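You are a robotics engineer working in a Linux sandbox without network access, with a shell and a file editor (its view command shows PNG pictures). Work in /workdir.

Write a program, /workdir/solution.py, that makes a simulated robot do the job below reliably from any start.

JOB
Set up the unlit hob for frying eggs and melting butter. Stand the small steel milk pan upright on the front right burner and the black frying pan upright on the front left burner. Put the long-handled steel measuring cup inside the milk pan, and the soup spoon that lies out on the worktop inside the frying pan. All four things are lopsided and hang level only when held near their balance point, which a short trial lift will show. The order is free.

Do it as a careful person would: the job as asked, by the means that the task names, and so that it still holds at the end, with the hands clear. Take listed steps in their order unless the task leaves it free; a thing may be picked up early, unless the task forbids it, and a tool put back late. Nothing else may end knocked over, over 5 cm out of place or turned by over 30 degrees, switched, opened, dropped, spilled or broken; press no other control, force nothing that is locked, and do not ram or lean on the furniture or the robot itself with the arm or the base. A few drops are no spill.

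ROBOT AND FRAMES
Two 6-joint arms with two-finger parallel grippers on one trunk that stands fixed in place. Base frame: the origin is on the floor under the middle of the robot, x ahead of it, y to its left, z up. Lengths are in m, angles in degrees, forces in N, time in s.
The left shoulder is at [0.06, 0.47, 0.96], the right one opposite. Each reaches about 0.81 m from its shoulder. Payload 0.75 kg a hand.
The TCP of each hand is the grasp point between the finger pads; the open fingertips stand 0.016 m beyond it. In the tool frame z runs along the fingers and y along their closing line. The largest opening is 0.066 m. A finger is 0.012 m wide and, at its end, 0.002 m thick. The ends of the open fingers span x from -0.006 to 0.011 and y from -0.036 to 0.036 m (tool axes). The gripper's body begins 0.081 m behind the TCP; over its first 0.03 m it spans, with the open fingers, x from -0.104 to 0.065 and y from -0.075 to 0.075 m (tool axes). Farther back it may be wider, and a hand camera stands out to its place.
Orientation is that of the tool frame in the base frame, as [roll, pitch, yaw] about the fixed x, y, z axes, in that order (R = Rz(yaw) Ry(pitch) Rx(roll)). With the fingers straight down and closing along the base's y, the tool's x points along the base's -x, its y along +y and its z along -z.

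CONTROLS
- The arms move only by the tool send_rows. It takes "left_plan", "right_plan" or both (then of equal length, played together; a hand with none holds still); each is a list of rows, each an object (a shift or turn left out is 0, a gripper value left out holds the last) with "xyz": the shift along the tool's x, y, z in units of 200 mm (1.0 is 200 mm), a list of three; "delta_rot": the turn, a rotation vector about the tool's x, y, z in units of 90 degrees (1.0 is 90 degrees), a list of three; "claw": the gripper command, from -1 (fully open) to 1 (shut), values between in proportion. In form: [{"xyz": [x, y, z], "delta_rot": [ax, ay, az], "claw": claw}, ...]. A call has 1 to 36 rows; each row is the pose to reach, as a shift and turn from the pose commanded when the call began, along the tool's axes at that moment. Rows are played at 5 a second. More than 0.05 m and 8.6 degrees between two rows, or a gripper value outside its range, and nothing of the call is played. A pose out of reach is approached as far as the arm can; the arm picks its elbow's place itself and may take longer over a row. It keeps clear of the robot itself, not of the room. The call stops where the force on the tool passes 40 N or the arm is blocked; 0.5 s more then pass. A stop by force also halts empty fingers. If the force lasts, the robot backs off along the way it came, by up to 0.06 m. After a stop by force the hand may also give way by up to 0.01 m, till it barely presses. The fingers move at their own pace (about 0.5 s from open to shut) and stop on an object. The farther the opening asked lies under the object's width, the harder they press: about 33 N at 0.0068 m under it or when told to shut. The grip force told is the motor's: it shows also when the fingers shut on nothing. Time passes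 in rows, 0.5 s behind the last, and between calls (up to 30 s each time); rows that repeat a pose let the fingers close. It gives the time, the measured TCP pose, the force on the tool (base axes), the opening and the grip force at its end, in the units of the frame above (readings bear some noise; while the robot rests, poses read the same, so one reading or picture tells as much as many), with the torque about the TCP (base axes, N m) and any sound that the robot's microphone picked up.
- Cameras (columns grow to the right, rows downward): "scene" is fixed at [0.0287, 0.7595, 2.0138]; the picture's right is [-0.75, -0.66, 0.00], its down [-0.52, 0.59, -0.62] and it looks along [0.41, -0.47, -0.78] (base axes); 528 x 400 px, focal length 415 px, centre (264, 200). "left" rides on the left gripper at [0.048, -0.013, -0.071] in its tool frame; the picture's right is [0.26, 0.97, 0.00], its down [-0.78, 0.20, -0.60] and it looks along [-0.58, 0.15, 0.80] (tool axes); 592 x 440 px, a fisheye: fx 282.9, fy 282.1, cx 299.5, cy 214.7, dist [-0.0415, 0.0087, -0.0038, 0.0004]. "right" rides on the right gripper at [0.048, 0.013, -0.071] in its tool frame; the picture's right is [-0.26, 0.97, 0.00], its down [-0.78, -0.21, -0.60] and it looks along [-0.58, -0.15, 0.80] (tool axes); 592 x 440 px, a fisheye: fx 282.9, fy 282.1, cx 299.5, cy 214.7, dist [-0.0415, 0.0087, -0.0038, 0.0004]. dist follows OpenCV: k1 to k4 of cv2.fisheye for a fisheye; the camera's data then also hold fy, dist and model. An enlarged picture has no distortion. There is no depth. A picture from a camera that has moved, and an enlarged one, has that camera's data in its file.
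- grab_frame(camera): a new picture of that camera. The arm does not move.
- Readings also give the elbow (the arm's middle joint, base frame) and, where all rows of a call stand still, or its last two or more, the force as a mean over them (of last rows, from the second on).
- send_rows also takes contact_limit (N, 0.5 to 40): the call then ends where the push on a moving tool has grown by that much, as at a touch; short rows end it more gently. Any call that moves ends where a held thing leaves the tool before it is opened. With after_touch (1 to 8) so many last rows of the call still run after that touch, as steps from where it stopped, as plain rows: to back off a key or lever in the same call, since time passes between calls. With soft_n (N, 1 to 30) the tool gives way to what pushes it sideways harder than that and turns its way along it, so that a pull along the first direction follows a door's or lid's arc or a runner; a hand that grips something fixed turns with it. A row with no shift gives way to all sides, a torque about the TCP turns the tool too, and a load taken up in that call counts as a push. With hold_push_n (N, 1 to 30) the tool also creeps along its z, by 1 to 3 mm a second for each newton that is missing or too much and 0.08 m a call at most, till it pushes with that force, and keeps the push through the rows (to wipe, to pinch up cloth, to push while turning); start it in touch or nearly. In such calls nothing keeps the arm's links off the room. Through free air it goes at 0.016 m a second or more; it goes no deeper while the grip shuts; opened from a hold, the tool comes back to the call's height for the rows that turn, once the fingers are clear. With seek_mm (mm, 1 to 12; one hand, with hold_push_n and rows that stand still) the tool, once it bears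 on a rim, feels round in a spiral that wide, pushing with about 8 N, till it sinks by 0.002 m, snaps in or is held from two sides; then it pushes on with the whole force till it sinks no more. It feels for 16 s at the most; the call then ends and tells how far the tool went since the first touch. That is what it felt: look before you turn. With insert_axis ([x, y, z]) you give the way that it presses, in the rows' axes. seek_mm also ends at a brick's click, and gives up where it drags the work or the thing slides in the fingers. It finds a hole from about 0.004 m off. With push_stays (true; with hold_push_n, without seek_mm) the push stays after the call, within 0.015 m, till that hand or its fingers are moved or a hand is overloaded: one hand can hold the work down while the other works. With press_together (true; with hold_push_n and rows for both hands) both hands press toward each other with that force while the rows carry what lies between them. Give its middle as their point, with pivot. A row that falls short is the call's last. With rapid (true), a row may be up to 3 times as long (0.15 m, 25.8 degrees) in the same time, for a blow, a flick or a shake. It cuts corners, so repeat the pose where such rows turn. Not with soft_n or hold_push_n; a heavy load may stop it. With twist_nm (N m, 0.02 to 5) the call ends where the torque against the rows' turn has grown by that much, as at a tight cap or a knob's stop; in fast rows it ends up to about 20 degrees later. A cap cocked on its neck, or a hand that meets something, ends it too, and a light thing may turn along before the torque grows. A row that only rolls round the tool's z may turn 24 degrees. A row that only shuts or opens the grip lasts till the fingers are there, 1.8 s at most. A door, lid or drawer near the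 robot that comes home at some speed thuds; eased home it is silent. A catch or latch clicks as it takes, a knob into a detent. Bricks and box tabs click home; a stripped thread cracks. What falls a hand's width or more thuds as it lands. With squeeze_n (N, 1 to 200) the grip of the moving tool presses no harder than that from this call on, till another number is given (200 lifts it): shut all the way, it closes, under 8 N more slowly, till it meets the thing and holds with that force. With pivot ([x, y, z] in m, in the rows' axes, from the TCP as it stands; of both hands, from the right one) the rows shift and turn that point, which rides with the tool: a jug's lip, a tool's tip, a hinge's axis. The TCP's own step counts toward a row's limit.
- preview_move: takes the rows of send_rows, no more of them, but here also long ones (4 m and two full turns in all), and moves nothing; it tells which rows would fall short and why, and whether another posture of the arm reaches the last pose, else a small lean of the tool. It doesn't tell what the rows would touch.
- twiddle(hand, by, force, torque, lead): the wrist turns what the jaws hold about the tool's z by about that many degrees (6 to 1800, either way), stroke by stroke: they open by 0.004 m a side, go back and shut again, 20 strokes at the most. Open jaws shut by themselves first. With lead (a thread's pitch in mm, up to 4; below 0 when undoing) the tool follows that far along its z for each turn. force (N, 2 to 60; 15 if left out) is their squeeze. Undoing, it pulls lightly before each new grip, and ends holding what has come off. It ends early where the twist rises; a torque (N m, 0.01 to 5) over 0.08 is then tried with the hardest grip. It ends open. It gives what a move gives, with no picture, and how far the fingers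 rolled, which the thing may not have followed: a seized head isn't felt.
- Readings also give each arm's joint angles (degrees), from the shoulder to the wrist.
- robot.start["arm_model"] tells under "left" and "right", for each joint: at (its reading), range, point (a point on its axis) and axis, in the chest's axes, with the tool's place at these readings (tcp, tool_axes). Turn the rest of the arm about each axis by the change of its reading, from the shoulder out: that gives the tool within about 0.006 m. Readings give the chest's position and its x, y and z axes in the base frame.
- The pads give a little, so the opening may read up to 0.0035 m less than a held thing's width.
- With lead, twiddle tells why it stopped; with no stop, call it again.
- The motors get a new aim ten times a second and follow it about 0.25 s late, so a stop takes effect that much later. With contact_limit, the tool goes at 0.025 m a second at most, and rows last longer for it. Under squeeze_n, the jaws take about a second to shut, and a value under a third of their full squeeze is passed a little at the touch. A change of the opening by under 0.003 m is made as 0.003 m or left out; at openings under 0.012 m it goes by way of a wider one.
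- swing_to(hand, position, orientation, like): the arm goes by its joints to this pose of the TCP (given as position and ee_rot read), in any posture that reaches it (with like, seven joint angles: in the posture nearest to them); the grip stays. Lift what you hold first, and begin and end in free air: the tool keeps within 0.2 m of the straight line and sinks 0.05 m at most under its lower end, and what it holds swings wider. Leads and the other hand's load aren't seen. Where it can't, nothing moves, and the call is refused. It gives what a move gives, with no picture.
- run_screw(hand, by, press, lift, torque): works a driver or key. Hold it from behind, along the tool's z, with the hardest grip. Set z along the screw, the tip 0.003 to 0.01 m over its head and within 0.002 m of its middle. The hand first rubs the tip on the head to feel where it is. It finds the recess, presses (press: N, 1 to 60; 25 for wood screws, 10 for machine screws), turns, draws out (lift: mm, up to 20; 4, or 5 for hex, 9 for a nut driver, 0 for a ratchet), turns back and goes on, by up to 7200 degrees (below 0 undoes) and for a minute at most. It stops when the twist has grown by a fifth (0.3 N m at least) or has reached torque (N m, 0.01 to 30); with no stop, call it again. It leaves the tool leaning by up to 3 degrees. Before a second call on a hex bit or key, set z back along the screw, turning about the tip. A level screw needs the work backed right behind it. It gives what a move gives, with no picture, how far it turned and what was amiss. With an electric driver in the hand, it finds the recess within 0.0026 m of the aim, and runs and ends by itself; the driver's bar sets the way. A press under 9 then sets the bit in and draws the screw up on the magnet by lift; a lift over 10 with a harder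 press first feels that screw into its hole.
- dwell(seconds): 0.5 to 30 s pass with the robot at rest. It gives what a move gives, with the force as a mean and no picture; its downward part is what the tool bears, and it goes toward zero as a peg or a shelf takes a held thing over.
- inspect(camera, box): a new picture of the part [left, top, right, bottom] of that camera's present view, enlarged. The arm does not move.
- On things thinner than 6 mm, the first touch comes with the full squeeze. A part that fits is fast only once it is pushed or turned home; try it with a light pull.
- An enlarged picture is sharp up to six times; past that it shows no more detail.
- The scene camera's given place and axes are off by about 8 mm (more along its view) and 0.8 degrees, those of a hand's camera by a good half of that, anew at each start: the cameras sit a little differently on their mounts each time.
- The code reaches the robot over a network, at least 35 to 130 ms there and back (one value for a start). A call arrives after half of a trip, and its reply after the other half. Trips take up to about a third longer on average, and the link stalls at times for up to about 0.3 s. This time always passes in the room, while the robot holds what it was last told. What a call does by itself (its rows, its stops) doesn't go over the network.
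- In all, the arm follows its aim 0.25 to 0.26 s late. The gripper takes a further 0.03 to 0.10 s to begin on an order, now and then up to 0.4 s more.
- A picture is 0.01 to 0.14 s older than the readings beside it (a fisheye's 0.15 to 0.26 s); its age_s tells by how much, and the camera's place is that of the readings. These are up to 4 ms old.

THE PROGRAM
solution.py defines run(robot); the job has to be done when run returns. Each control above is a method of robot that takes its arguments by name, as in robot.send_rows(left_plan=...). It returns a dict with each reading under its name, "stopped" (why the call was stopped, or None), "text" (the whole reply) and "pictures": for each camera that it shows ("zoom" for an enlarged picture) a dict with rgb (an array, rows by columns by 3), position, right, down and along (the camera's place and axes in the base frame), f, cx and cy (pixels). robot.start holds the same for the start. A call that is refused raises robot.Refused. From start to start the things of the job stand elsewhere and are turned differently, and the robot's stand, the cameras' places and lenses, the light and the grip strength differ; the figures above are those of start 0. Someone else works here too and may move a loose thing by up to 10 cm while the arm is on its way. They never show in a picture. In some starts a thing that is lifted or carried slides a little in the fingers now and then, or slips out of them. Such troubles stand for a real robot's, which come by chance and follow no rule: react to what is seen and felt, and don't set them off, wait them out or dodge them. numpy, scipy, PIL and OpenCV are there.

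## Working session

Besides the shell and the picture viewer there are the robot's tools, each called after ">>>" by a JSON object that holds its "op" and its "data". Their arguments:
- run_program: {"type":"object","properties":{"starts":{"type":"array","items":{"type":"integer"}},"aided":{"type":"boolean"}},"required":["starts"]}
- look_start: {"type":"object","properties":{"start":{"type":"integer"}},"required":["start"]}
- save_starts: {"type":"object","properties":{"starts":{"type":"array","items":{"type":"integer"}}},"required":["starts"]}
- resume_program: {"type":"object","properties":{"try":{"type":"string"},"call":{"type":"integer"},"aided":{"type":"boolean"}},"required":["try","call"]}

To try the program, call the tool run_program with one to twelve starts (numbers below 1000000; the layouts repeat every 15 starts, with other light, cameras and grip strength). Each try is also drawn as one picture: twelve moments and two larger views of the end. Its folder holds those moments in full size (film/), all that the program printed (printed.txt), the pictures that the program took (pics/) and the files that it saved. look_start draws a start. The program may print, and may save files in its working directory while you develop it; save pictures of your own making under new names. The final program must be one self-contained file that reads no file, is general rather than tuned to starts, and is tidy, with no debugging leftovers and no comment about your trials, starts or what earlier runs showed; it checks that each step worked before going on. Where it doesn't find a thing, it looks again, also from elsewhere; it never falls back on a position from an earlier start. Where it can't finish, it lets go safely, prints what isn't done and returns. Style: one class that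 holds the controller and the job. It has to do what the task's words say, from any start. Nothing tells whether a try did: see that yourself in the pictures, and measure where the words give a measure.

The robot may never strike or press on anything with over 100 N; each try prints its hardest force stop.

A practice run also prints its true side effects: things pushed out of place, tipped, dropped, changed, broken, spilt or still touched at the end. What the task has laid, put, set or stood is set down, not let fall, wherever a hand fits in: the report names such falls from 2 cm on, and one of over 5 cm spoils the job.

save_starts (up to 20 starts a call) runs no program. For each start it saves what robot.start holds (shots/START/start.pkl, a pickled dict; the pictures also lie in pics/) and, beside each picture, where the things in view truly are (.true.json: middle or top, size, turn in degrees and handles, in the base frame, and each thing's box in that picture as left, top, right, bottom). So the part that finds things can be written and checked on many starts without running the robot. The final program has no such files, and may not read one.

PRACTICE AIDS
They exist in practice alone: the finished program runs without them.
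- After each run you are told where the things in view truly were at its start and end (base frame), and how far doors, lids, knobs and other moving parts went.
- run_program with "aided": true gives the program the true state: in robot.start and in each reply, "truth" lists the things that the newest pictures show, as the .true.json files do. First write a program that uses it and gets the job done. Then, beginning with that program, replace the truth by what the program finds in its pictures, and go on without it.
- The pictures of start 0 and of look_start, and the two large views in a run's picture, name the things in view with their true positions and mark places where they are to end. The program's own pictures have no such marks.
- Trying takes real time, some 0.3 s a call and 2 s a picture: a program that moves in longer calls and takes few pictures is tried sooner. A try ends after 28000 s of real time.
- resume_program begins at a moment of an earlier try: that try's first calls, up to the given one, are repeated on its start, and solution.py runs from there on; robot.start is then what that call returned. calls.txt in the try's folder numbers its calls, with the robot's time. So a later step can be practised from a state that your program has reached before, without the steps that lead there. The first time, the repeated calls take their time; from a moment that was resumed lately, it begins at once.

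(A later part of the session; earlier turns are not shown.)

View /workdir/pics/regrips_047.png

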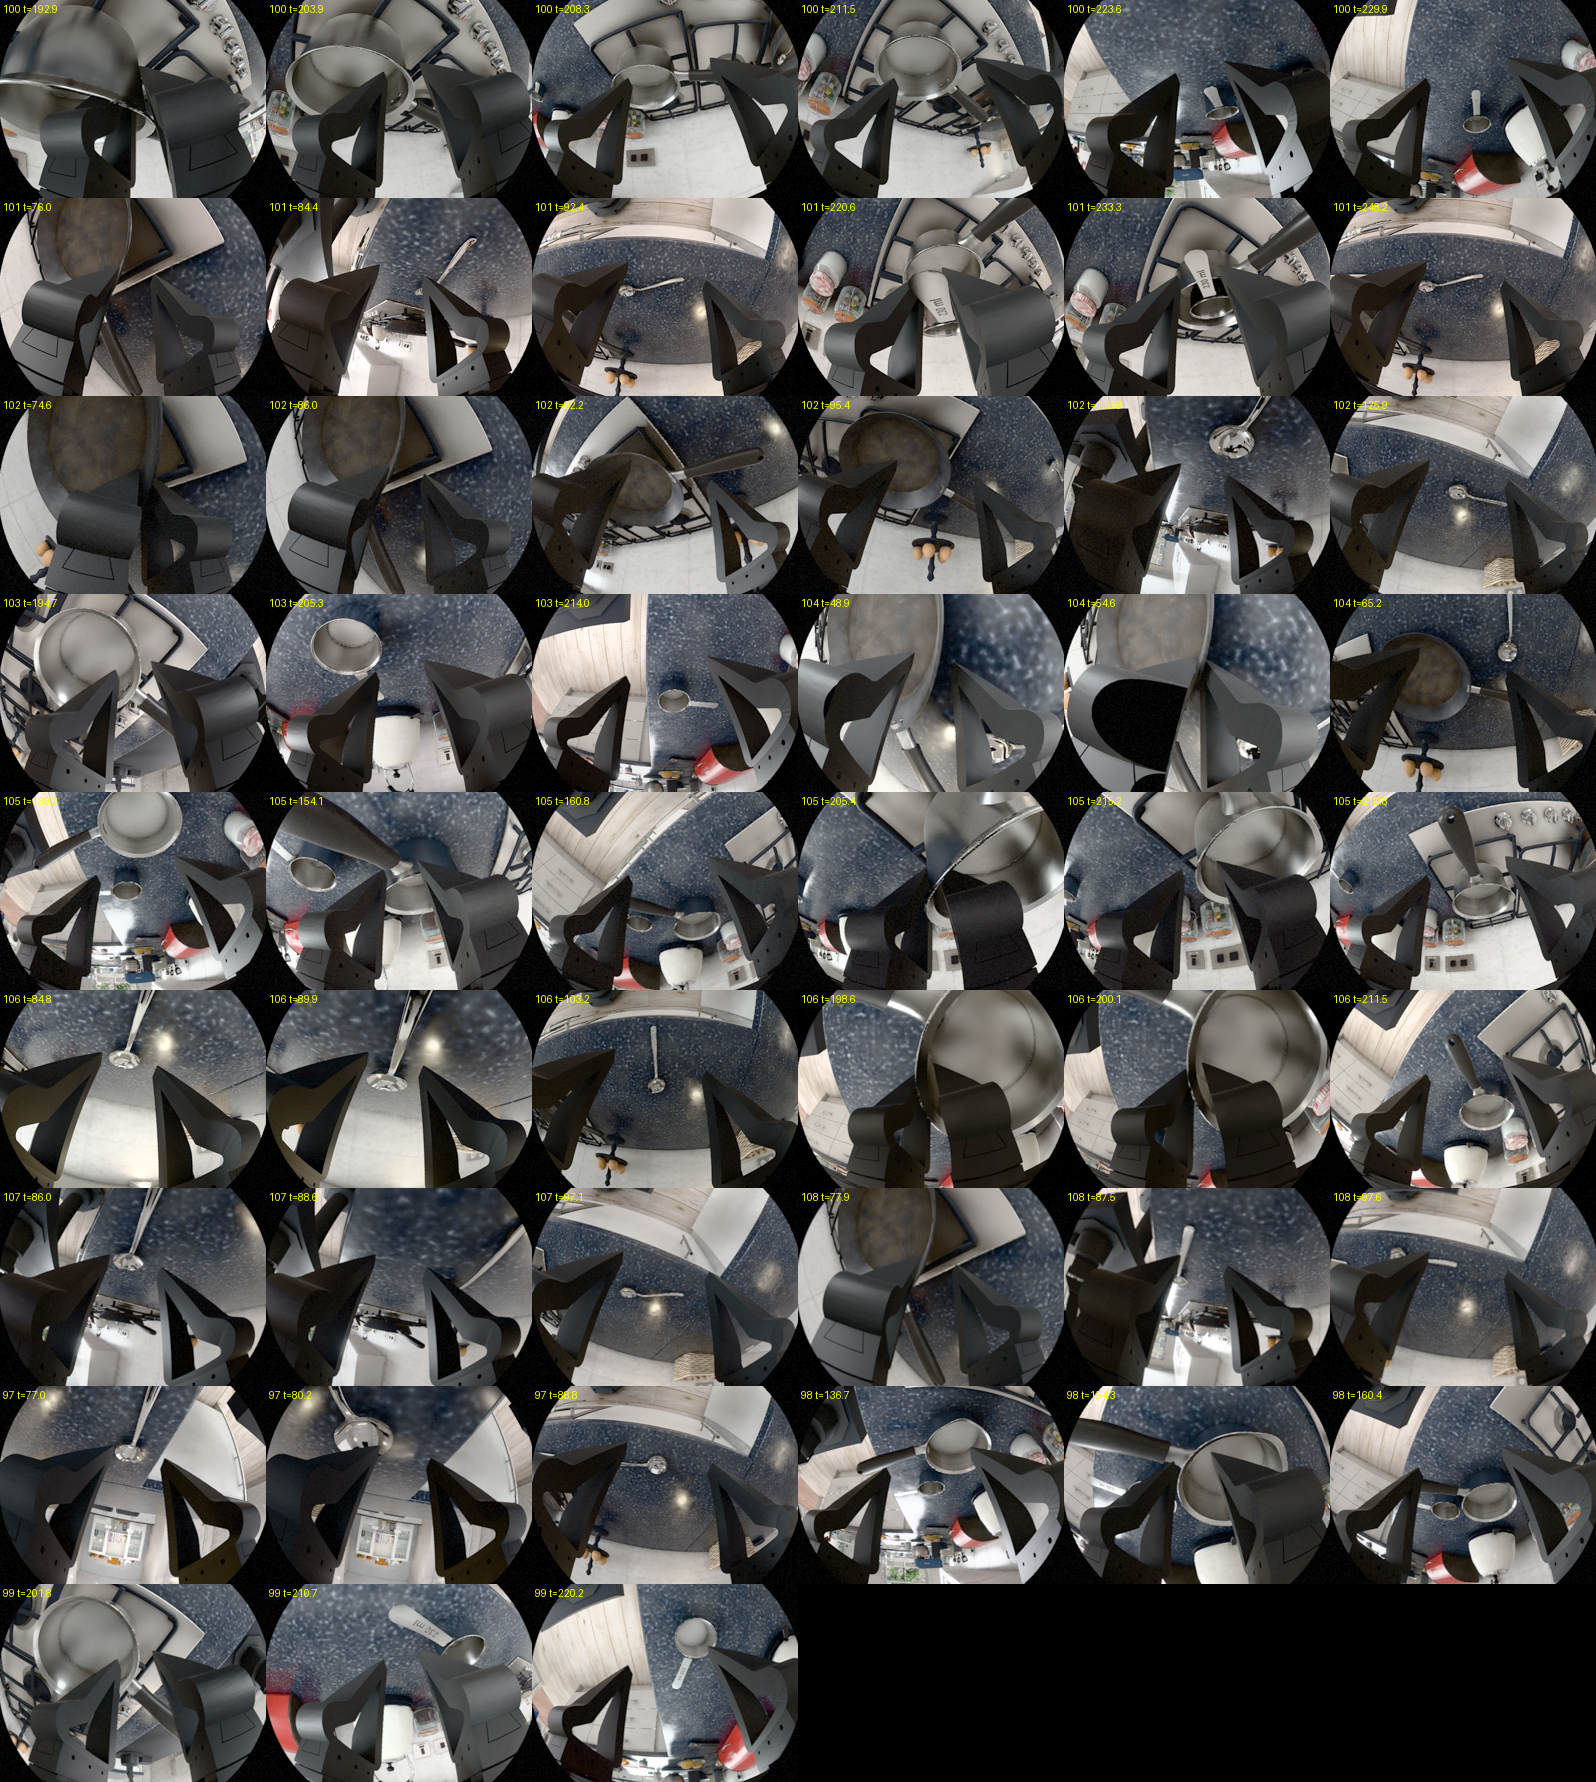

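```bash
cd /workdir && sed -n 420,1000p solution.py
```

```text
    down, across = np.mgrid[-margin:margin + 1, -margin:margin + 1].astype(np.float32)
    ring = np.exp(-0.5 * (np.hypot(down, across) - radius / step) ** 2)
    ring /= ring.sum()
    angle = 2 * np.arctan2(down, across)
    support = seen = 0
    for view in views:
        grey, clear = plan_view(view, corner, size, step, plane @ make_pose(height * UP))
        cos, sin = edge_field(grey, 0.8)
        support += (cv2.filter2D(cos * clear, -1, ring * np.cos(angle))
                    + cv2.filter2D(sin * clear, -1, ring * np.sin(angle)))
        seen += cv2.filter2D(clear, -1, ring)
    score = (support / (seen + 0.3))[margin:-margin, margin:-margin]
    peaks = np.argwhere((score == maximum_filter(score, 9)) & (score > 0.05))
    return [(score[i, j], plane @ make_pose((low[0] + step * i, low[1] + step * j, 0)))
            for i, j in sorted(peaks, key=lambda peak: -score[tuple(peak)])]


def point_handle(views, outline, place, pitch):
    """The pose at this place whose handle, raised by `pitch`, runs best along the edges."""
    def above_chance(pose):
        support, seen = np.sum([edge_support(view, outline, pose) for view in views], axis=0)
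        handle = outline.part == HANDLE
        return support[handle].sum() / np.sqrt(seen[handle].sum() + 10)

    return max((place @ make_pose(rotation=turn(yaw * UP) @ turn([0, -pitch, 0]))
                for yaw in np.radians(np.arange(0, 360, 2))), key=above_chance)


def search_outline(views, shape, outline, low, high, planes, pitch=0.0, possible=lambda _: True):
    """The likeliest poses of a thing on these planes between two corners, with their scores."""
    rings = [ring for plane in planes for ring in ring_candidates(views, shape, low, high, plane)
             if possible(ring[1])]
    rings.sort(key=lambda ring: -ring[0])
    guesses = [point_handle(views, outline, place, pitch)
               for _, place in rings[:8 + len(planes) // 3]]
    guesses.sort(key=lambda pose: -match_score(views, outline, pose))
    fits = []
    for guess in guesses[:3 + len(planes) // 15]:
        if tilt_of(guess) < 1:
            pose, handicap = fit_outline(views, outline, guess, RESTING, (4, 2.5, 2)), 0.0
        else:
            pose, handicap = fit_outline(views, outline, guess, LEANING), 0.06
        fits.append((match_score(views, outline, pose) - handicap, pose))
    return fits


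def spot_hob(view, bars, scale):
    """The pose at which the hob's bars, enlarged by `scale`, best cover a view's dark ridges."""
    step, corner, size, half = 0.004, np.array([-0.1, -0.8]), (330, 400), 105
    grey, _ = plan_view(view, corner, size, step, make_pose((GRATE - 0.008) * UP))
    depth = np.minimum(cv2.morphologyEx(blur(grey, 0.7), cv2.MORPH_BLACKHAT, np.ones((7, 7))), 0.3)
    ridges = blur(depth, 1.0) - blur(depth, 5.0)
    matches = []
    for yaw in np.radians(np.arange(-10, 10.1, 1.0)):
        cells = apply(level_pose(0, 0, 0, yaw), scale * bars)[:, :2] / step
        template = np.zeros((2 * half + 1, 2 * half + 1), np.float32)
        template[tuple((cells.round().astype(int) + half).T)] = 1
        _, score, _, (j, i) = cv2.minMaxLoc(cv2.matchTemplate(ridges, template, cv2.TM_CCORR))
        matches.append((score, *(corner + step * (np.array([i, j]) + half)), yaw))
    _, x, y, yaw = max(matches)
    return level_pose(x, y, WORKTOP, yaw)


def fit_hob(view, outline, scale):
    """Fits the hob and the camera, from where the hob seems `scale` times its size.

    Gives the score of the fit, the camera's pose and the hob's.
    """
    bars = outline.points[outline.width > 0]
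    spotted = spot_hob(view, bars, scale)
    seeming = project(view, apply(spotted, bars * (scale, scale, 1)))
    slack = np.r_[[0.008] * 3, [np.radians(0.8)] * 3, 0.1, 0.1, np.radians(2)]

    def unpack(trial):
        *shift, x, y, yaw = trial * slack
        return nudge(view.pose, shift), level_pose(*spotted[:3, 3] + (x, y, 0), yaw)

    def coarse_misfit(trial):
        camera, hob = unpack(trial)
        return np.r_[0.3 * (project(view, apply(hob, bars), camera) - seeming).ravel(), trial]

    def misfit(trial):
        camera, hob = unpack(trial)
        errors = ((silhouette(view, outline, hob, camera)[0] - edges) * normals).sum(axis=1)
        return np.r_[2 * soften(errors * (strength > 0.1), reach / 4), trial]

    best = least_squares(coarse_misfit, np.r_[np.zeros(8), yaw_of(spotted) / slack[8]]).x
    for reach in (8, 5, 3, 2, 2):
        camera, hob = unpack(best)
        pixels, normals, _ = silhouette(view, outline, hob, camera)
        edges, strength = nearest_edges(view, pixels, normals, reach)
        best = least_squares(misfit, best).x
    camera, hob = unpack(best)
    return edge_support(copy_view(view, pose=camera), outline, hob)[0].mean(), camera, hob


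# ---------------------------------------------------------------- reach, room and grasps

# What a hand or its load must keep off, in the hob's frame: x range, y range, top.
SUPPORTS = (-0.110, 0.335, -0.332, 0.332, GRATE - WORKTOP)
HOB_BLOCKS = np.array([
    SUPPORTS,
    (-0.175, 0.335, -0.345, 0.345, 0.009),      # the plate
    (-0.160, -0.110, -0.160, 0.160, 0.032)])    # the knobs
BACK_BLOCKS = np.array([
    (0.180, 0.600, 0.300, 1.300, 0.250),        # the back of the worktop, where tall things stand
    (0.120, 0.600, -1.300, -0.360, 0.250),
    (0.055, 0.600, -1.300, -0.620, 0.300),
    (0.335, 0.600, -1.300, 1.300, 1.000)])      # the wall

# The hand that handles each thing, and the pan that each small thing goes into.
HAND = {"frying pan": "left", "soup spoon": "left", "milk pan": "right", "measuring cup": "right"}
HOLDER = {"soup spoon": "frying pan", "measuring cup": "milk pan"}
# How a small thing rests in its pan, as height and pitch: the cup's handle lies on the rim.
IN_PAN = {"soup spoon": (0.0, 0.0), "measuring cup": (0.0056, np.radians(9))}
# About where each thing balances, from its bowl's middle toward its handle.
BALANCE = {"frying pan": 0.045, "milk pan": 0.035, "measuring cup": 0.025, "soup spoon": 0.045}

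# From where a hand looks over its side: x from the worktop's edge, y, z, yaw and lean.
SURVEY = ((0.0, 0.42, 1.14, 0, 0), (0.0, 0.70, 1.14, 0, 0), (0.11, 0.72, 1.11, -80, 0),
          (0.16, 0.60, 1.10, 0, 30), (0.14, 0.45, 1.12, 80, 15))
SIDESTEPS = (0.0, -0.05, 0.06)    # outward, so that each survey looks from other places

STAND_OFF = 0.065             # from a grasp, where the hand stops to look
TRIAL_LIFT = 0.025            # its height, at which a load also arrives over its place
LEG = 0.04                    # a load is carried this far between two looks at it
MARGIN = 0.018                # and keeps this far from everything
LEVELLING = np.radians(12)    # the most that the hand turns to set a drooping load level
PUSH_BACK = 17.0              # N; more than the joints' friction makes of a hanging load
MOST_COST = 14.0              # of a plan that is still carried out


def things_of(hand):
    return [name for name in HAND if HAND[name] == hand]


def hop_height(name):
    """How high over its goal a thing arrives: clear of the support, or of its pan's rim."""
    return TRIAL_LIFT + (SHAPES[HOLDER[name]]["rim"][1] - 0.005 if name in HOLDER else 0)


def leaning_planes(hob, side):
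    """The planes in which a thing may lean on the front, the corner or this side of the hob."""
    for (front, _, _, half, top), leans in zip(HOB_BLOCKS, (range(5, 41, 5), (5, 11))):
        corner = hob @ make_pose((front, side * half, top))
        for downhill in map(heading, side * np.radians(np.linspace(90, 180, 7))):
            for lean in np.radians(leans):
                tipped = corner @ make_pose(rotation=turn(lean * np.cross(UP, downhill)))
                yield tipped @ np.linalg.inv(corner) @ make_pose((WORKTOP + top) * UP)


def ramp(value, low, high):
    return np.maximum((value - low) / (high - low), 0)


def angle_between(a, b):
    return np.degrees(np.arccos(np.clip((a * b).sum(axis=-1), -1, 1)))


def arm_axes(hand, poses):
    """For poses of the hand: the wrist from the shoulder, and the axes of the joints up to it."""
    pointing = poses[..., :3, 2]
    wrist = poses[..., :3, 3] - HAND_LENGTH * pointing - SHOULDER[hand]
    outward, across = unit(wrist), unit(np.cross(UP, wrist))
    bend = np.arccos(np.minimum(np.linalg.norm(wrist, axis=-1, keepdims=True) / (2 * ARM_LINK), 1))
    forearm = np.cos(bend) * outward - np.sin(bend) * np.cross(outward, across)
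    return wrist, across, forearm, unit(np.cross(forearm, pointing))


def within_reach(hand, pose):
    """The pose, drawn level toward the shoulder as far as the arm would be overstretched."""
    x, y, z = arm_axes(hand, pose)[0]
    excess = max(np.hypot(x, y) - np.sqrt(max(STRETCH ** 2 - z ** 2, 0)), 0)
    return make_pose(-excess * heading(np.arctan2(y, x))) @ pose


def arm_strain(hand, poses):
    """How near each pose of the hand is to the arm's limits: 0 at ease, 1 at a limit."""
    wrist, across, forearm, hinge = arm_axes(hand, poses)
    pitch = angle_between(forearm, poses[..., :3, 2])
    return np.max([ramp(np.linalg.norm(wrist, axis=-1), 0.53, 0.595),
                   ramp(np.linalg.norm(wrist[..., :2], axis=-1), 0.22, 0.12),
                   ramp(pitch, 105, 122), ramp(pitch, 40, 15),
                   ramp(angle_between(hinge, across), 50, 110),
                   ramp(angle_between(hinge, poses[..., :3, 1]), 120, 165)], axis=0)


def strain_cost(hand, poses):
    strain = arm_strain(hand, poses).max()
    return 1.5 * strain ** 2 + 3 * ramp(strain, 1.0, 1.15) if strain < 1.15 else np.inf


def error_model(hand, pose, camera=None):
    """The 6 x 15 matrix that turns an arm's errors into the error of its TCP, or of its camera."""
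    wrist, across, forearm, hinge = arm_axes(hand, pose)
    point = (pose if camera is None else camera)[:3, 3] - SHOULDER[hand]
    joints = ((0, UP), (0, across), (wrist - ARM_LINK * forearm, across),
              (wrist, forearm), (wrist, hinge), (wrist, pose[:3, 2]))
    columns = np.array([np.r_[np.cross(axis, point - spot), axis] for spot, axis in joints]).T
    mount = np.kron(np.eye(2), pose[:3, :3]) * (camera is not None)
    return np.hstack([columns, mount, np.eye(6)[:, :3]])


def hand_points(opening):
    """Points on the fingers, the gripper's body and its camera, in the tool frame."""
    sections = finger_sections(opening)[:, :5]
    fingers = [(sections[:, :-1] + share * np.diff(sections, axis=1)).reshape(-1, 3)
               for share in (0, 0.25, 0.5, 0.75)]
    body = [(x, y, z) for x in np.linspace(-0.104, 0.065, 10) for y in np.linspace(-0.075, 0.075, 9)
            for z in (-0.081, -0.111) if z > -0.1 or abs(y) > 0.07 or not -0.1 < x < 0.06]
    camera = [(x, y, z) for x, z in ((0.065, -0.058), (0.05, -0.069))
              for y in np.linspace(-0.035, 0.035, 6)]
    return np.vstack(fingers + [body, camera])


def approach_points(opening):
    """The hand's points all along the last stretch to a grasp."""
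    return np.vstack([hand_points(opening) - back * UP for back in (0, 0.02, 0.04, 0.06)])


def thing_points(shape):
    """Points on the rim, the foot and the underside of the handle, in the thing's frame."""
    x, z, _, thickness = np.array(shape["handle"]).T
    along = np.linspace(x[0], x[-1] + 0.01, 12)
    foot = shape["floor"][0] if shape["floor"] else 0.005
    return np.vstack([circle(*shape["rim"], 36), circle(foot, 0, 36),
                      np.c_[along, np.zeros(12), np.interp(along, x, z - thickness)]])


def line_distance(points, corners):
    """From points in a plane to a chain of straight lines."""
    distances = []
    for start, end in zip(corners, corners[1:]):
        line = np.subtract(end, start)
        share = np.clip((points - start) @ line / (line @ line), 0, 1)
        distances.append(np.linalg.norm(points - start - share[..., None] * line, axis=-1))
    return np.min(distances, axis=0)


def thing_distance(shape, pose, points):
    x, y, z = np.moveaxis(apply(np.linalg.inv(pose), points), -1, 0)
    foot = shape["floor"][0] if shape["floor"] else 0.005
    bowl = line_distance(np.stack([np.hypot(x, y), z], -1), [(0, 0), (foot, 0), shape["rim"]])
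    handle = np.array(shape["handle"])
    spine = np.vstack([(shape["rim"][0], handle[0, 1]), handle[:, :2], handle[-1, :2] + (0.005, 0)])
    width, thickness = handle[:, 2:].max(axis=0)
    aside = np.maximum(np.abs(y) - width + thickness, 0)
    return np.minimum(bowl, np.hypot(line_distance(np.stack([x, z], -1), spine), aside) - thickness)


def block_distance(blocks, hob, points):
    """From points to the nearest of these blocks; negative inside."""
    x, y, z = np.moveaxis(apply(np.linalg.inv(hob), points)[..., None], -2, 0)
    x0, x1, y0, y1, top = blocks.T
    outside = np.array([np.maximum(x0 - x, x - x1), np.maximum(y0 - y, y - y1), z - top])
    distances = np.linalg.norm(np.maximum(outside, 0), axis=0) + np.minimum(outside.max(axis=0), 0)
    return distances.min(axis=-1)


def glide(start, end, spin, count):
    """Poses along a straight line that turn by `spin` about the vertical on the way."""
    rest = gap(start, nudge(end, np.r_[0, 0, 0, -spin * UP]))
    shares = np.linspace(0, 1, count)[:, None]
    poses = np.tile(np.eye(4), (count, 1, 1))
    poses[:, :3, 3] = start[:3, 3] + shares * rest[:3]
    poses[:, :3, :3] = turn(shares * spin * UP) @ turn(shares * rest[3:]) @ start[:3, :3]
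    return poses


def legs_of(way):
    """Splits a way into stretches of about one LEG; each begins where the last one ends."""
    lengths = step_lengths(way, 0.15)
    _, firsts = np.unique((np.cumsum(lengths) - lengths / 2) // LEG, return_index=True)
    return [way[first:last + 1] for first, last in zip(firsts, [*firsts[1:], len(way)])]


def spins_between(start, end):
    """The two ways round from one pose to another, as angles about the vertical."""
    (xx, xy), (yx, yy) = (end[:3, :3] @ start[:3, :3].T)[:2, :2]
    spin = np.arctan2(yx - xy, xx + yy)
    return spin, spin - np.copysign(2 * np.pi, spin)


def make_grasp(contact, axes, depth, openings, cost):
    """A grasp in the thing's frame whose fingertips reach `depth` beyond the point of contact.

    `openings` are those of the fingers as they come, as they hold and as they leave.
    """
    pose = make_pose(contact + (depth - FINGERTIP) * axes[:, 2], axes)
    return SimpleNamespace(pose=pose, contact=contact, cost=cost,
                           opening=openings[0], width=openings[1], release=openings[2])


def wall_grasps(radius, height, slope, depth, release, azimuths, leans):
    """Pinches of a bowl's wall at these angles from the handle, leaning along the wall."""
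    grasps, slope = [], np.radians(slope)
    for outward in map(heading, np.radians(azimuths)):
        down = -np.sin(slope) * outward - np.cos(slope) * UP
        contact = radius * outward + height * UP + (depth - 0.012) * down
        for closing in np.outer((-1, 1), np.cos(slope) * outward - np.sin(slope) * UP):
            axes = np.c_[np.cross(closing, down), closing, down]
< truncated 67 characters >ans(lean), 0]), 0.012,
                                  (0.028, 0.003, release), abs(lean) / 100) for lean in leans]
    return grasps


def handle_grasps(x, height, width, depth, leans):
    """Pinches of a handle's edges, with the camera facing the bowl or the handle's end."""
    contact, openings = np.array([x, 0, height]), (0.038, width, width + 0.013)
    return [make_grasp(contact, hand_pose(contact, yaw, lean)[:3, :3], depth - abs(lean) / 7000,
                       openings, abs(lean) / 100 + (yaw == 0) * 0.2)
            for yaw in (180, 0) for lean in leans]


def all_grasps():
    """For each thing, the grasps that the open hand can take without meeting the thing itself."""
    leans = (0, 15, 25, 35)
    grasps = {
        "frying pan": wall_grasps(0.1227, 0.043, 33, 0.036, 0.028,
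                                  (-60, -45, -35, 35, 45, 60), (0,)),
        "milk pan": wall_grasps(0.067, 0.0713, 0, 0.042, 0.028,
                                (-150, -135, -50, 45, 60, 75, 90, 110, 130, 150, 180), leans),
        "measuring cup": [
            *wall_grasps(0.039, 0.052, 3, 0.026, 0.018, (-90, -70, -50, 50, 70, 90), leans),
            *handle_grasps(0.059, 0.0513, 0.017, 0.023, (-15, *leans)),
            *handle_grasps(0.100, 0.0515, 0.018, 0.023, (-15, *leans))],
        "soup spoon": handle_grasps(0.050, 0.017, 0.006, 0.014, leans),
    }
    for name, shape in SHAPES.items():
        for grasp in grasps[name]:
            grasp.lever = np.linalg.norm(grasp.contact[:2] - (BALANCE[name], 0))
        grasps[name] = [grasp for grasp in grasps[name] if thing_distance(
            shape, np.linalg.inv(grasp.pose), approach_points(grasp.opening)).min() > 0.002]
    return grasps


class HobJob:
    """The controller of both arms and the job that they do."""

    def __init__(self, robot):
        self.robot = robot
        self.reading = robot.start
        self.outlines = {name: thing_outline(shape) for name, shape in SHAPES.items()}
        self.grasps = all_grasps()
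        self.things = {}                # the last seen pose of each thing
        self.in_doubt = set(SHAPES)     # the things that may not be there any more
        self.load = None                # the thing that is gripped
        self.hob = None
        self.scene_error = np.zeros(6)
        self.speckle_map = None
        self.sidesteps = {hand: cycle(SIDESTEPS) for hand in SIDE}
        self.aim = {hand: self.read_pose(hand) for hand in SIDE}
        # Per arm: six joint offsets, the camera's error on its mount, the shift of its foot.
        self.arm_error = {hand: np.zeros(15) for hand in SIDE}
        self.fixes = {hand: [] for hand in SIDE}
        # Per joint: the lead of its aim in the middle of its friction.
        self.idle_lead = {hand: np.zeros(6) for hand in SIDE}

    # ------------------------------------------------------------ the scene camera

    def scene_view(self, box):
        view = make_view(self.robot.inspect(camera="scene", box=box)["pictures"]["zoom"])
        view.pose = nudge(view.pose, self.scene_error)
        self.hide_arms(view)
        return view

    def hide_arms(self, view):
        cube = np.array(np.meshgrid(*[(-1, 1)] * 3)).reshape(3, -1).T
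        for hand in SIDE:
            pose, elbow = self.true_pose(hand), self.reading[hand + "_elbow"]
            wrist, gripper = backed(pose, HAND_LENGTH)[:3, 3], backed(pose, 0.1)[:3, 3]
            for ends in ((SHOULDER[hand], elbow), (elbow, wrist), (wrist, gripper)):
                hide(view, np.vstack([end + 0.035 * cube for end in ends]))
            hide(view, apply(pose, cube * (0.08, 0.04, 0.015) - (0.02, 0, 0.095)))
            for finger in apply(pose, finger_sections(self.opening(hand))):
                hide(view, finger.reshape(-1, 3))

    def scene_close_up(self, points):
        """An enlarged scene picture around these points, or nothing if they are out of view."""
        whole = make_view(self.robot.start["pictures"]["scene"])
        pixels = project(whole, points, nudge(whole.pose, self.scene_error))
        frame = np.array(whole.grey.shape[::-1])
        middle = (pixels.min(axis=0) + pixels.max(axis=0)) / 2
        if (middle < 0).any() or (middle > frame).any():
            return []
        half = frame * np.clip((np.ptp(pixels, axis=0) / frame).max() * 1.15, 0.2, 1.0) / 2
        middle = np.clip(middle, half, frame - half)
        return [self.scene_view([int(v) for v in np.r_[middle - half, middle + half]])]

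    def scene_mosaic(self, zoom=3):
        """The whole scene picture, enlarged tile by tile and evened out in brightness."""
        mosaic = make_view(self.robot.grab_frame(camera="scene")["pictures"]["scene"])
        rows, columns = mosaic.grey.shape
        coarse = cv2.resize(mosaic.grey, None, fx=zoom, fy=zoom, interpolation=cv2.INTER_LINEAR)
        mosaic.pose = nudge(mosaic.pose, self.scene_error)
        mosaic.focal, mosaic.centre = mosaic.focal * zoom, (mosaic.centre + 0.5) * zoom - 0.5
        mosaic.grey, mosaic.clear = coarse.copy(), np.ones_like(coarse)
        for top in np.linspace(0, rows - rows / zoom, zoom).round().astype(int).tolist():
            for left in np.linspace(0, columns - columns / zoom, zoom).round().astype(int).tolist():
                tile = self.scene_view([left, top, left + columns // zoom, top + rows // zoom])
                scale = mosaic.focal / tile.focal
                shift = mosaic.centre - scale * tile.centre - (zoom * left, zoom * top)
                place = np.s_[zoom * top:zoom * top + rows, zoom * left:zoom * left + columns]
                fine = cv2.warpAffine(tile.grey, np.c_[np.diag(scale), shift],
                                      coarse[place].shape[::-1], borderMode=cv2.BORDER_REPLICATE)
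                mosaic.grey[place] = fine + blur(coarse[place] - fine, 8)
        self.hide_arms(mosaic)
        return mosaic

    def find_hob(self, view):
        """Fits the hob to the scene view and corrects that camera by it; tells if that worked."""
        outline = hob_outline()
        fits = [fit_hob(view, outline, scale) for scale in np.linspace(0.96, 1.05, 10)]
        score, camera, hob = max(fits, key=lambda fit: fit[0])
        if score >= 0.35:
            self.scene_error, self.hob, view.pose = gap(view.pose, camera), hob, camera
        return score >= 0.35

    def side_of(self, name):
        """Two corners of the worktop, from the hob's middle to the end of a hand's reach."""
        x, y = self.hob[:2, 3]
        right, left = sorted((y, SIDE[HAND[name]] * 0.95))
        return np.r_[x + COUNTER_FRONT, right], np.r_[x + 0.25, left]

    def map_worktop(self, view):
        """Keeps the worktop's speckle, without the hob and what looks most like the pans."""
        view = copy_view(view, clear=view.clear.copy())
        front, back, half = HOB_PLATE
        hide(view, apply(self.hob, [(x, y, z) for x in (front, back) for y in (-half, half)
                                    for z in (0, GRATE - WORKTOP)]))
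        for name in HOLDER.values():
            shape, worktop = SHAPES[name], make_pose(WORKTOP * UP)
            for _, place in ring_candidates([view], shape, *self.side_of(name), worktop)[:1]:
                hide(view, apply(place, np.r_[circle(*shape["rim"]), circle(*shape["floor"])]))
        self.speckle_map = speckle(view, MAP_CORNER, MAP_SIZE)
        front_row = int((self.hob[0, 3] + COUNTER_FRONT - MAP_CORNER[0]) / MAP_STEP)
        self.speckle_map[:max(front_row, 0)] = 0

    # ------------------------------------------------------------ where the hands truly are

    def read_pose(self, hand):
        rotation = Rotation.from_euler("xyz", self.reading[hand + "_ee_rot"], degrees=True)
        return make_pose(self.reading[hand + "_position"], rotation.as_matrix())

    def opening(self, hand):
        return self.reading[hand + "_grip_width"]

    def true_pose(self, hand):
        pose = self.read_pose(hand)
        return nudge(pose, error_model(hand, pose) @ self.arm_error[hand])

    def as_read(self, hand, pose):
        """What the arm reads when its hand truly has this pose."""
        read = pose
        for _ in range(2):
            read = nudge(pose, -error_model(hand, read) @ self.arm_error[hand])
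        return read

    def lag(self, hand):
        """How far the aim leads the hand; the soft joints turn it into force."""
        return gap(self.read_pose(hand), self.aim[hand])

    def match_speckle(self, view, reach):
        """Spots of the worktop where a view shows them, and where the map has them within reach."""
        half, cells = 14, 380
        padded, height = np.pad(self.speckle_map, cells), view.pose[2, 3] - WORKTOP
        below = view.pose[:2, 3] + 0.3 * height * view.pose[:2, 2]
        first = ((below - MAP_CORNER) / MAP_STEP).astype(int) - cells // 2
        first = np.clip(first, 50 - cells, np.array(MAP_SIZE) - 50)
        corner = MAP_CORNER + first * MAP_STEP
        pattern, span = speckle(view, corner, (cells, cells)), 2 * (half + reach) + 1
        seen, mapped = [], []
        for i, j in product(range(half, cells - half, half), repeat=2):
            spot = corner + MAP_STEP * np.array([i, j])
            patch = pattern[i - half:i + half + 1, j - half:j + half + 1]
            if (patch == 0).mean() > 0.3 or np.linalg.norm(spot - view.pose[:2, 3]) > 2.5 * height:
                continue
            row, column = first + (i, j) + cells - half - reach
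            shift = best_shift(padded[row:row + span, column:column + span], patch)
            if shift is not None:
                seen.append(np.r_[spot, WORKTOP])
                mapped.append(np.r_[spot + MAP_STEP * shift, WORKTOP])
        return np.array(seen), np.array(mapped)

    def locate_camera(self, view):
        """The pose of a hand's camera from the worktop's speckle, or None if too little is seen."""
        slack, best = np.r_[[0.02] * 3, [0.06] * 3], np.zeros(6)

        def errors(trial):
            return project(view, mapped[agree], nudge(view.pose, trial * slack)) - pixels[agree]

        def misfit(trial):
            return np.r_[2 * soften(errors(trial).ravel(), 0.7), trial]

        for reach in (36, 6, 3):
            guess = copy_view(view, pose=nudge(view.pose, best * slack))
            seen, mapped = self.match_speckle(guess, reach)
            if len(seen) < 12:
                return None
            _, inliers = cv2.estimateAffine2D(1000 * seen[:, :2], 1000 * mapped[:, :2],
                                              ransacReprojThreshold=4, maxIters=5000)
            agree, pixels = inliers.ravel() > 0, project(guess, seen)
            best = least_squares(misfit, best).x
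        good = np.linalg.norm(errors(best), axis=1) < 1.0
        return nudge(view.pose, best * slack) if good.sum() >= 40 and good.mean() > 0.7 else None

    def hand_view(self, hand, calibrate=False):
        """A new picture of a hand's camera at its true pose, with the fingers masked."""
        view = make_view(self.robot.grab_frame(camera=hand)["pictures"][hand])
        view.given, view.model = view.pose, error_model(hand, self.read_pose(hand), view.pose)
        view = self.corrected(hand, view)
        rows, columns = np.indices(view.grey.shape)
        off_centre = np.hypot(columns - view.centre[0], rows - view.centre[1])
        view.clear[off_centre > 0.98 * view.focal[0]] = 0
        for finger in apply(self.true_pose(hand), finger_sections(self.opening(hand))):
            for k in range(len(FINGER) - 1):
                hide(view, finger[k:k + 2].reshape(-1, 3))
        view.clear = cv2.erode(view.clear, np.ones((9, 9)))
        located = self.locate_camera(view) if calibrate else None
        if located is not None:
            self.fixes[hand].append((view.model, gap(view.given, located)))
            self.fit_arm(hand)
        return self.corrected(hand, view)

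    def corrected(self, hand, view):
        """A view of a hand's camera, posed by all that is known of the arm's errors by now."""
        return copy_view(view, pose=nudge(view.given, view.model @ self.arm_error[hand]))

    def fit_arm(self, hand):
        """Fits an arm's errors to all the places at which its camera has located itself."""
        slack = np.r_[[np.radians(2.0)] * 6, [0.005] * 3, [np.radians(0.5)] * 3, 0.01, 0.01, 0.002]
        noise = np.r_[[0.0007] * 3, [np.radians(0.15)] * 3]
        rows = np.vstack([model * slack / noise[:, None] for model, _ in self.fixes[hand]])
        wanted = np.concatenate([error / noise for _, error in self.fixes[hand]])
        start = np.linalg.solve(rows.T @ rows + np.eye(len(slack)), rows.T @ wanted)
        best = least_squares(lambda trial: np.r_[soften(rows @ trial - wanted, 4.0), trial], start)
        self.arm_error[hand] = best.x * slack

    # ------------------------------------------------------------ moving

    def swing(self, hand, pose):
        """A free move by the joints, for an empty hand high up; if refused, the hand stays."""
        if pose[0, 3] * self.read_pose(hand)[0, 3] < 0:    # round the inner side of the shoulder
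            self.swing_straight(hand, hand_pose((0.12, SIDE[hand] * 0.20, 1.15), -78 * SIDE[hand]))
        self.swing_straight(hand, pose)

    def swing_straight(self, hand, pose):
        angles = Rotation.from_matrix(pose[:3, :3]).as_euler("xyz", degrees=True)
        try:
            self.reading = self.robot.swing_to(hand=hand, position=pose[:3, 3].tolist(),
                                               orientation=angles.tolist(), like=EASY_POSTURE)
        except self.robot.Refused:
            return
        self.check_move(hand, pose)

    def check_move(self, hand, aim):
        """Returns why the last move ended short of its aim, or None; the next one begins there."""
        stopped, pose = self.reading["stopped"], self.read_pose(hand)
        if "out of reach" in self.reading["text"] or step_lengths([pose, aim], 0.3)[0] > 0.07:
            stopped = stopped or "fell short"
        self.aim[hand] = pose if stopped else aim
        if self.load and stopped and "left the tool" in stopped:
            self.load.dropped = True
        return stopped

    def send(self, hand, rows, aim):
        self.reading = self.robot.send_rows(**{hand + "_plan": rows})
        return self.check_move(hand, aim)

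    def play(self, hand, poses):
        """Plays poses to aim at as rows; returns why the arm was stopped, or None."""
        for first in range(0, len(poses), 36):
            batch, back = poses[first:first + 36], np.linalg.inv(self.aim[hand])
            steps = [gap(np.eye(4), back @ pose) / ROW_UNITS for pose in batch]
            rows = [{"xyz": step[:3].tolist(), "delta_rot": step[3:].tolist()} for step in steps]
            stopped = self.send(hand, rows, batch[-1])
            if stopped:
                return stopped
        return None

    def trace(self, hand, aims, speed):
```

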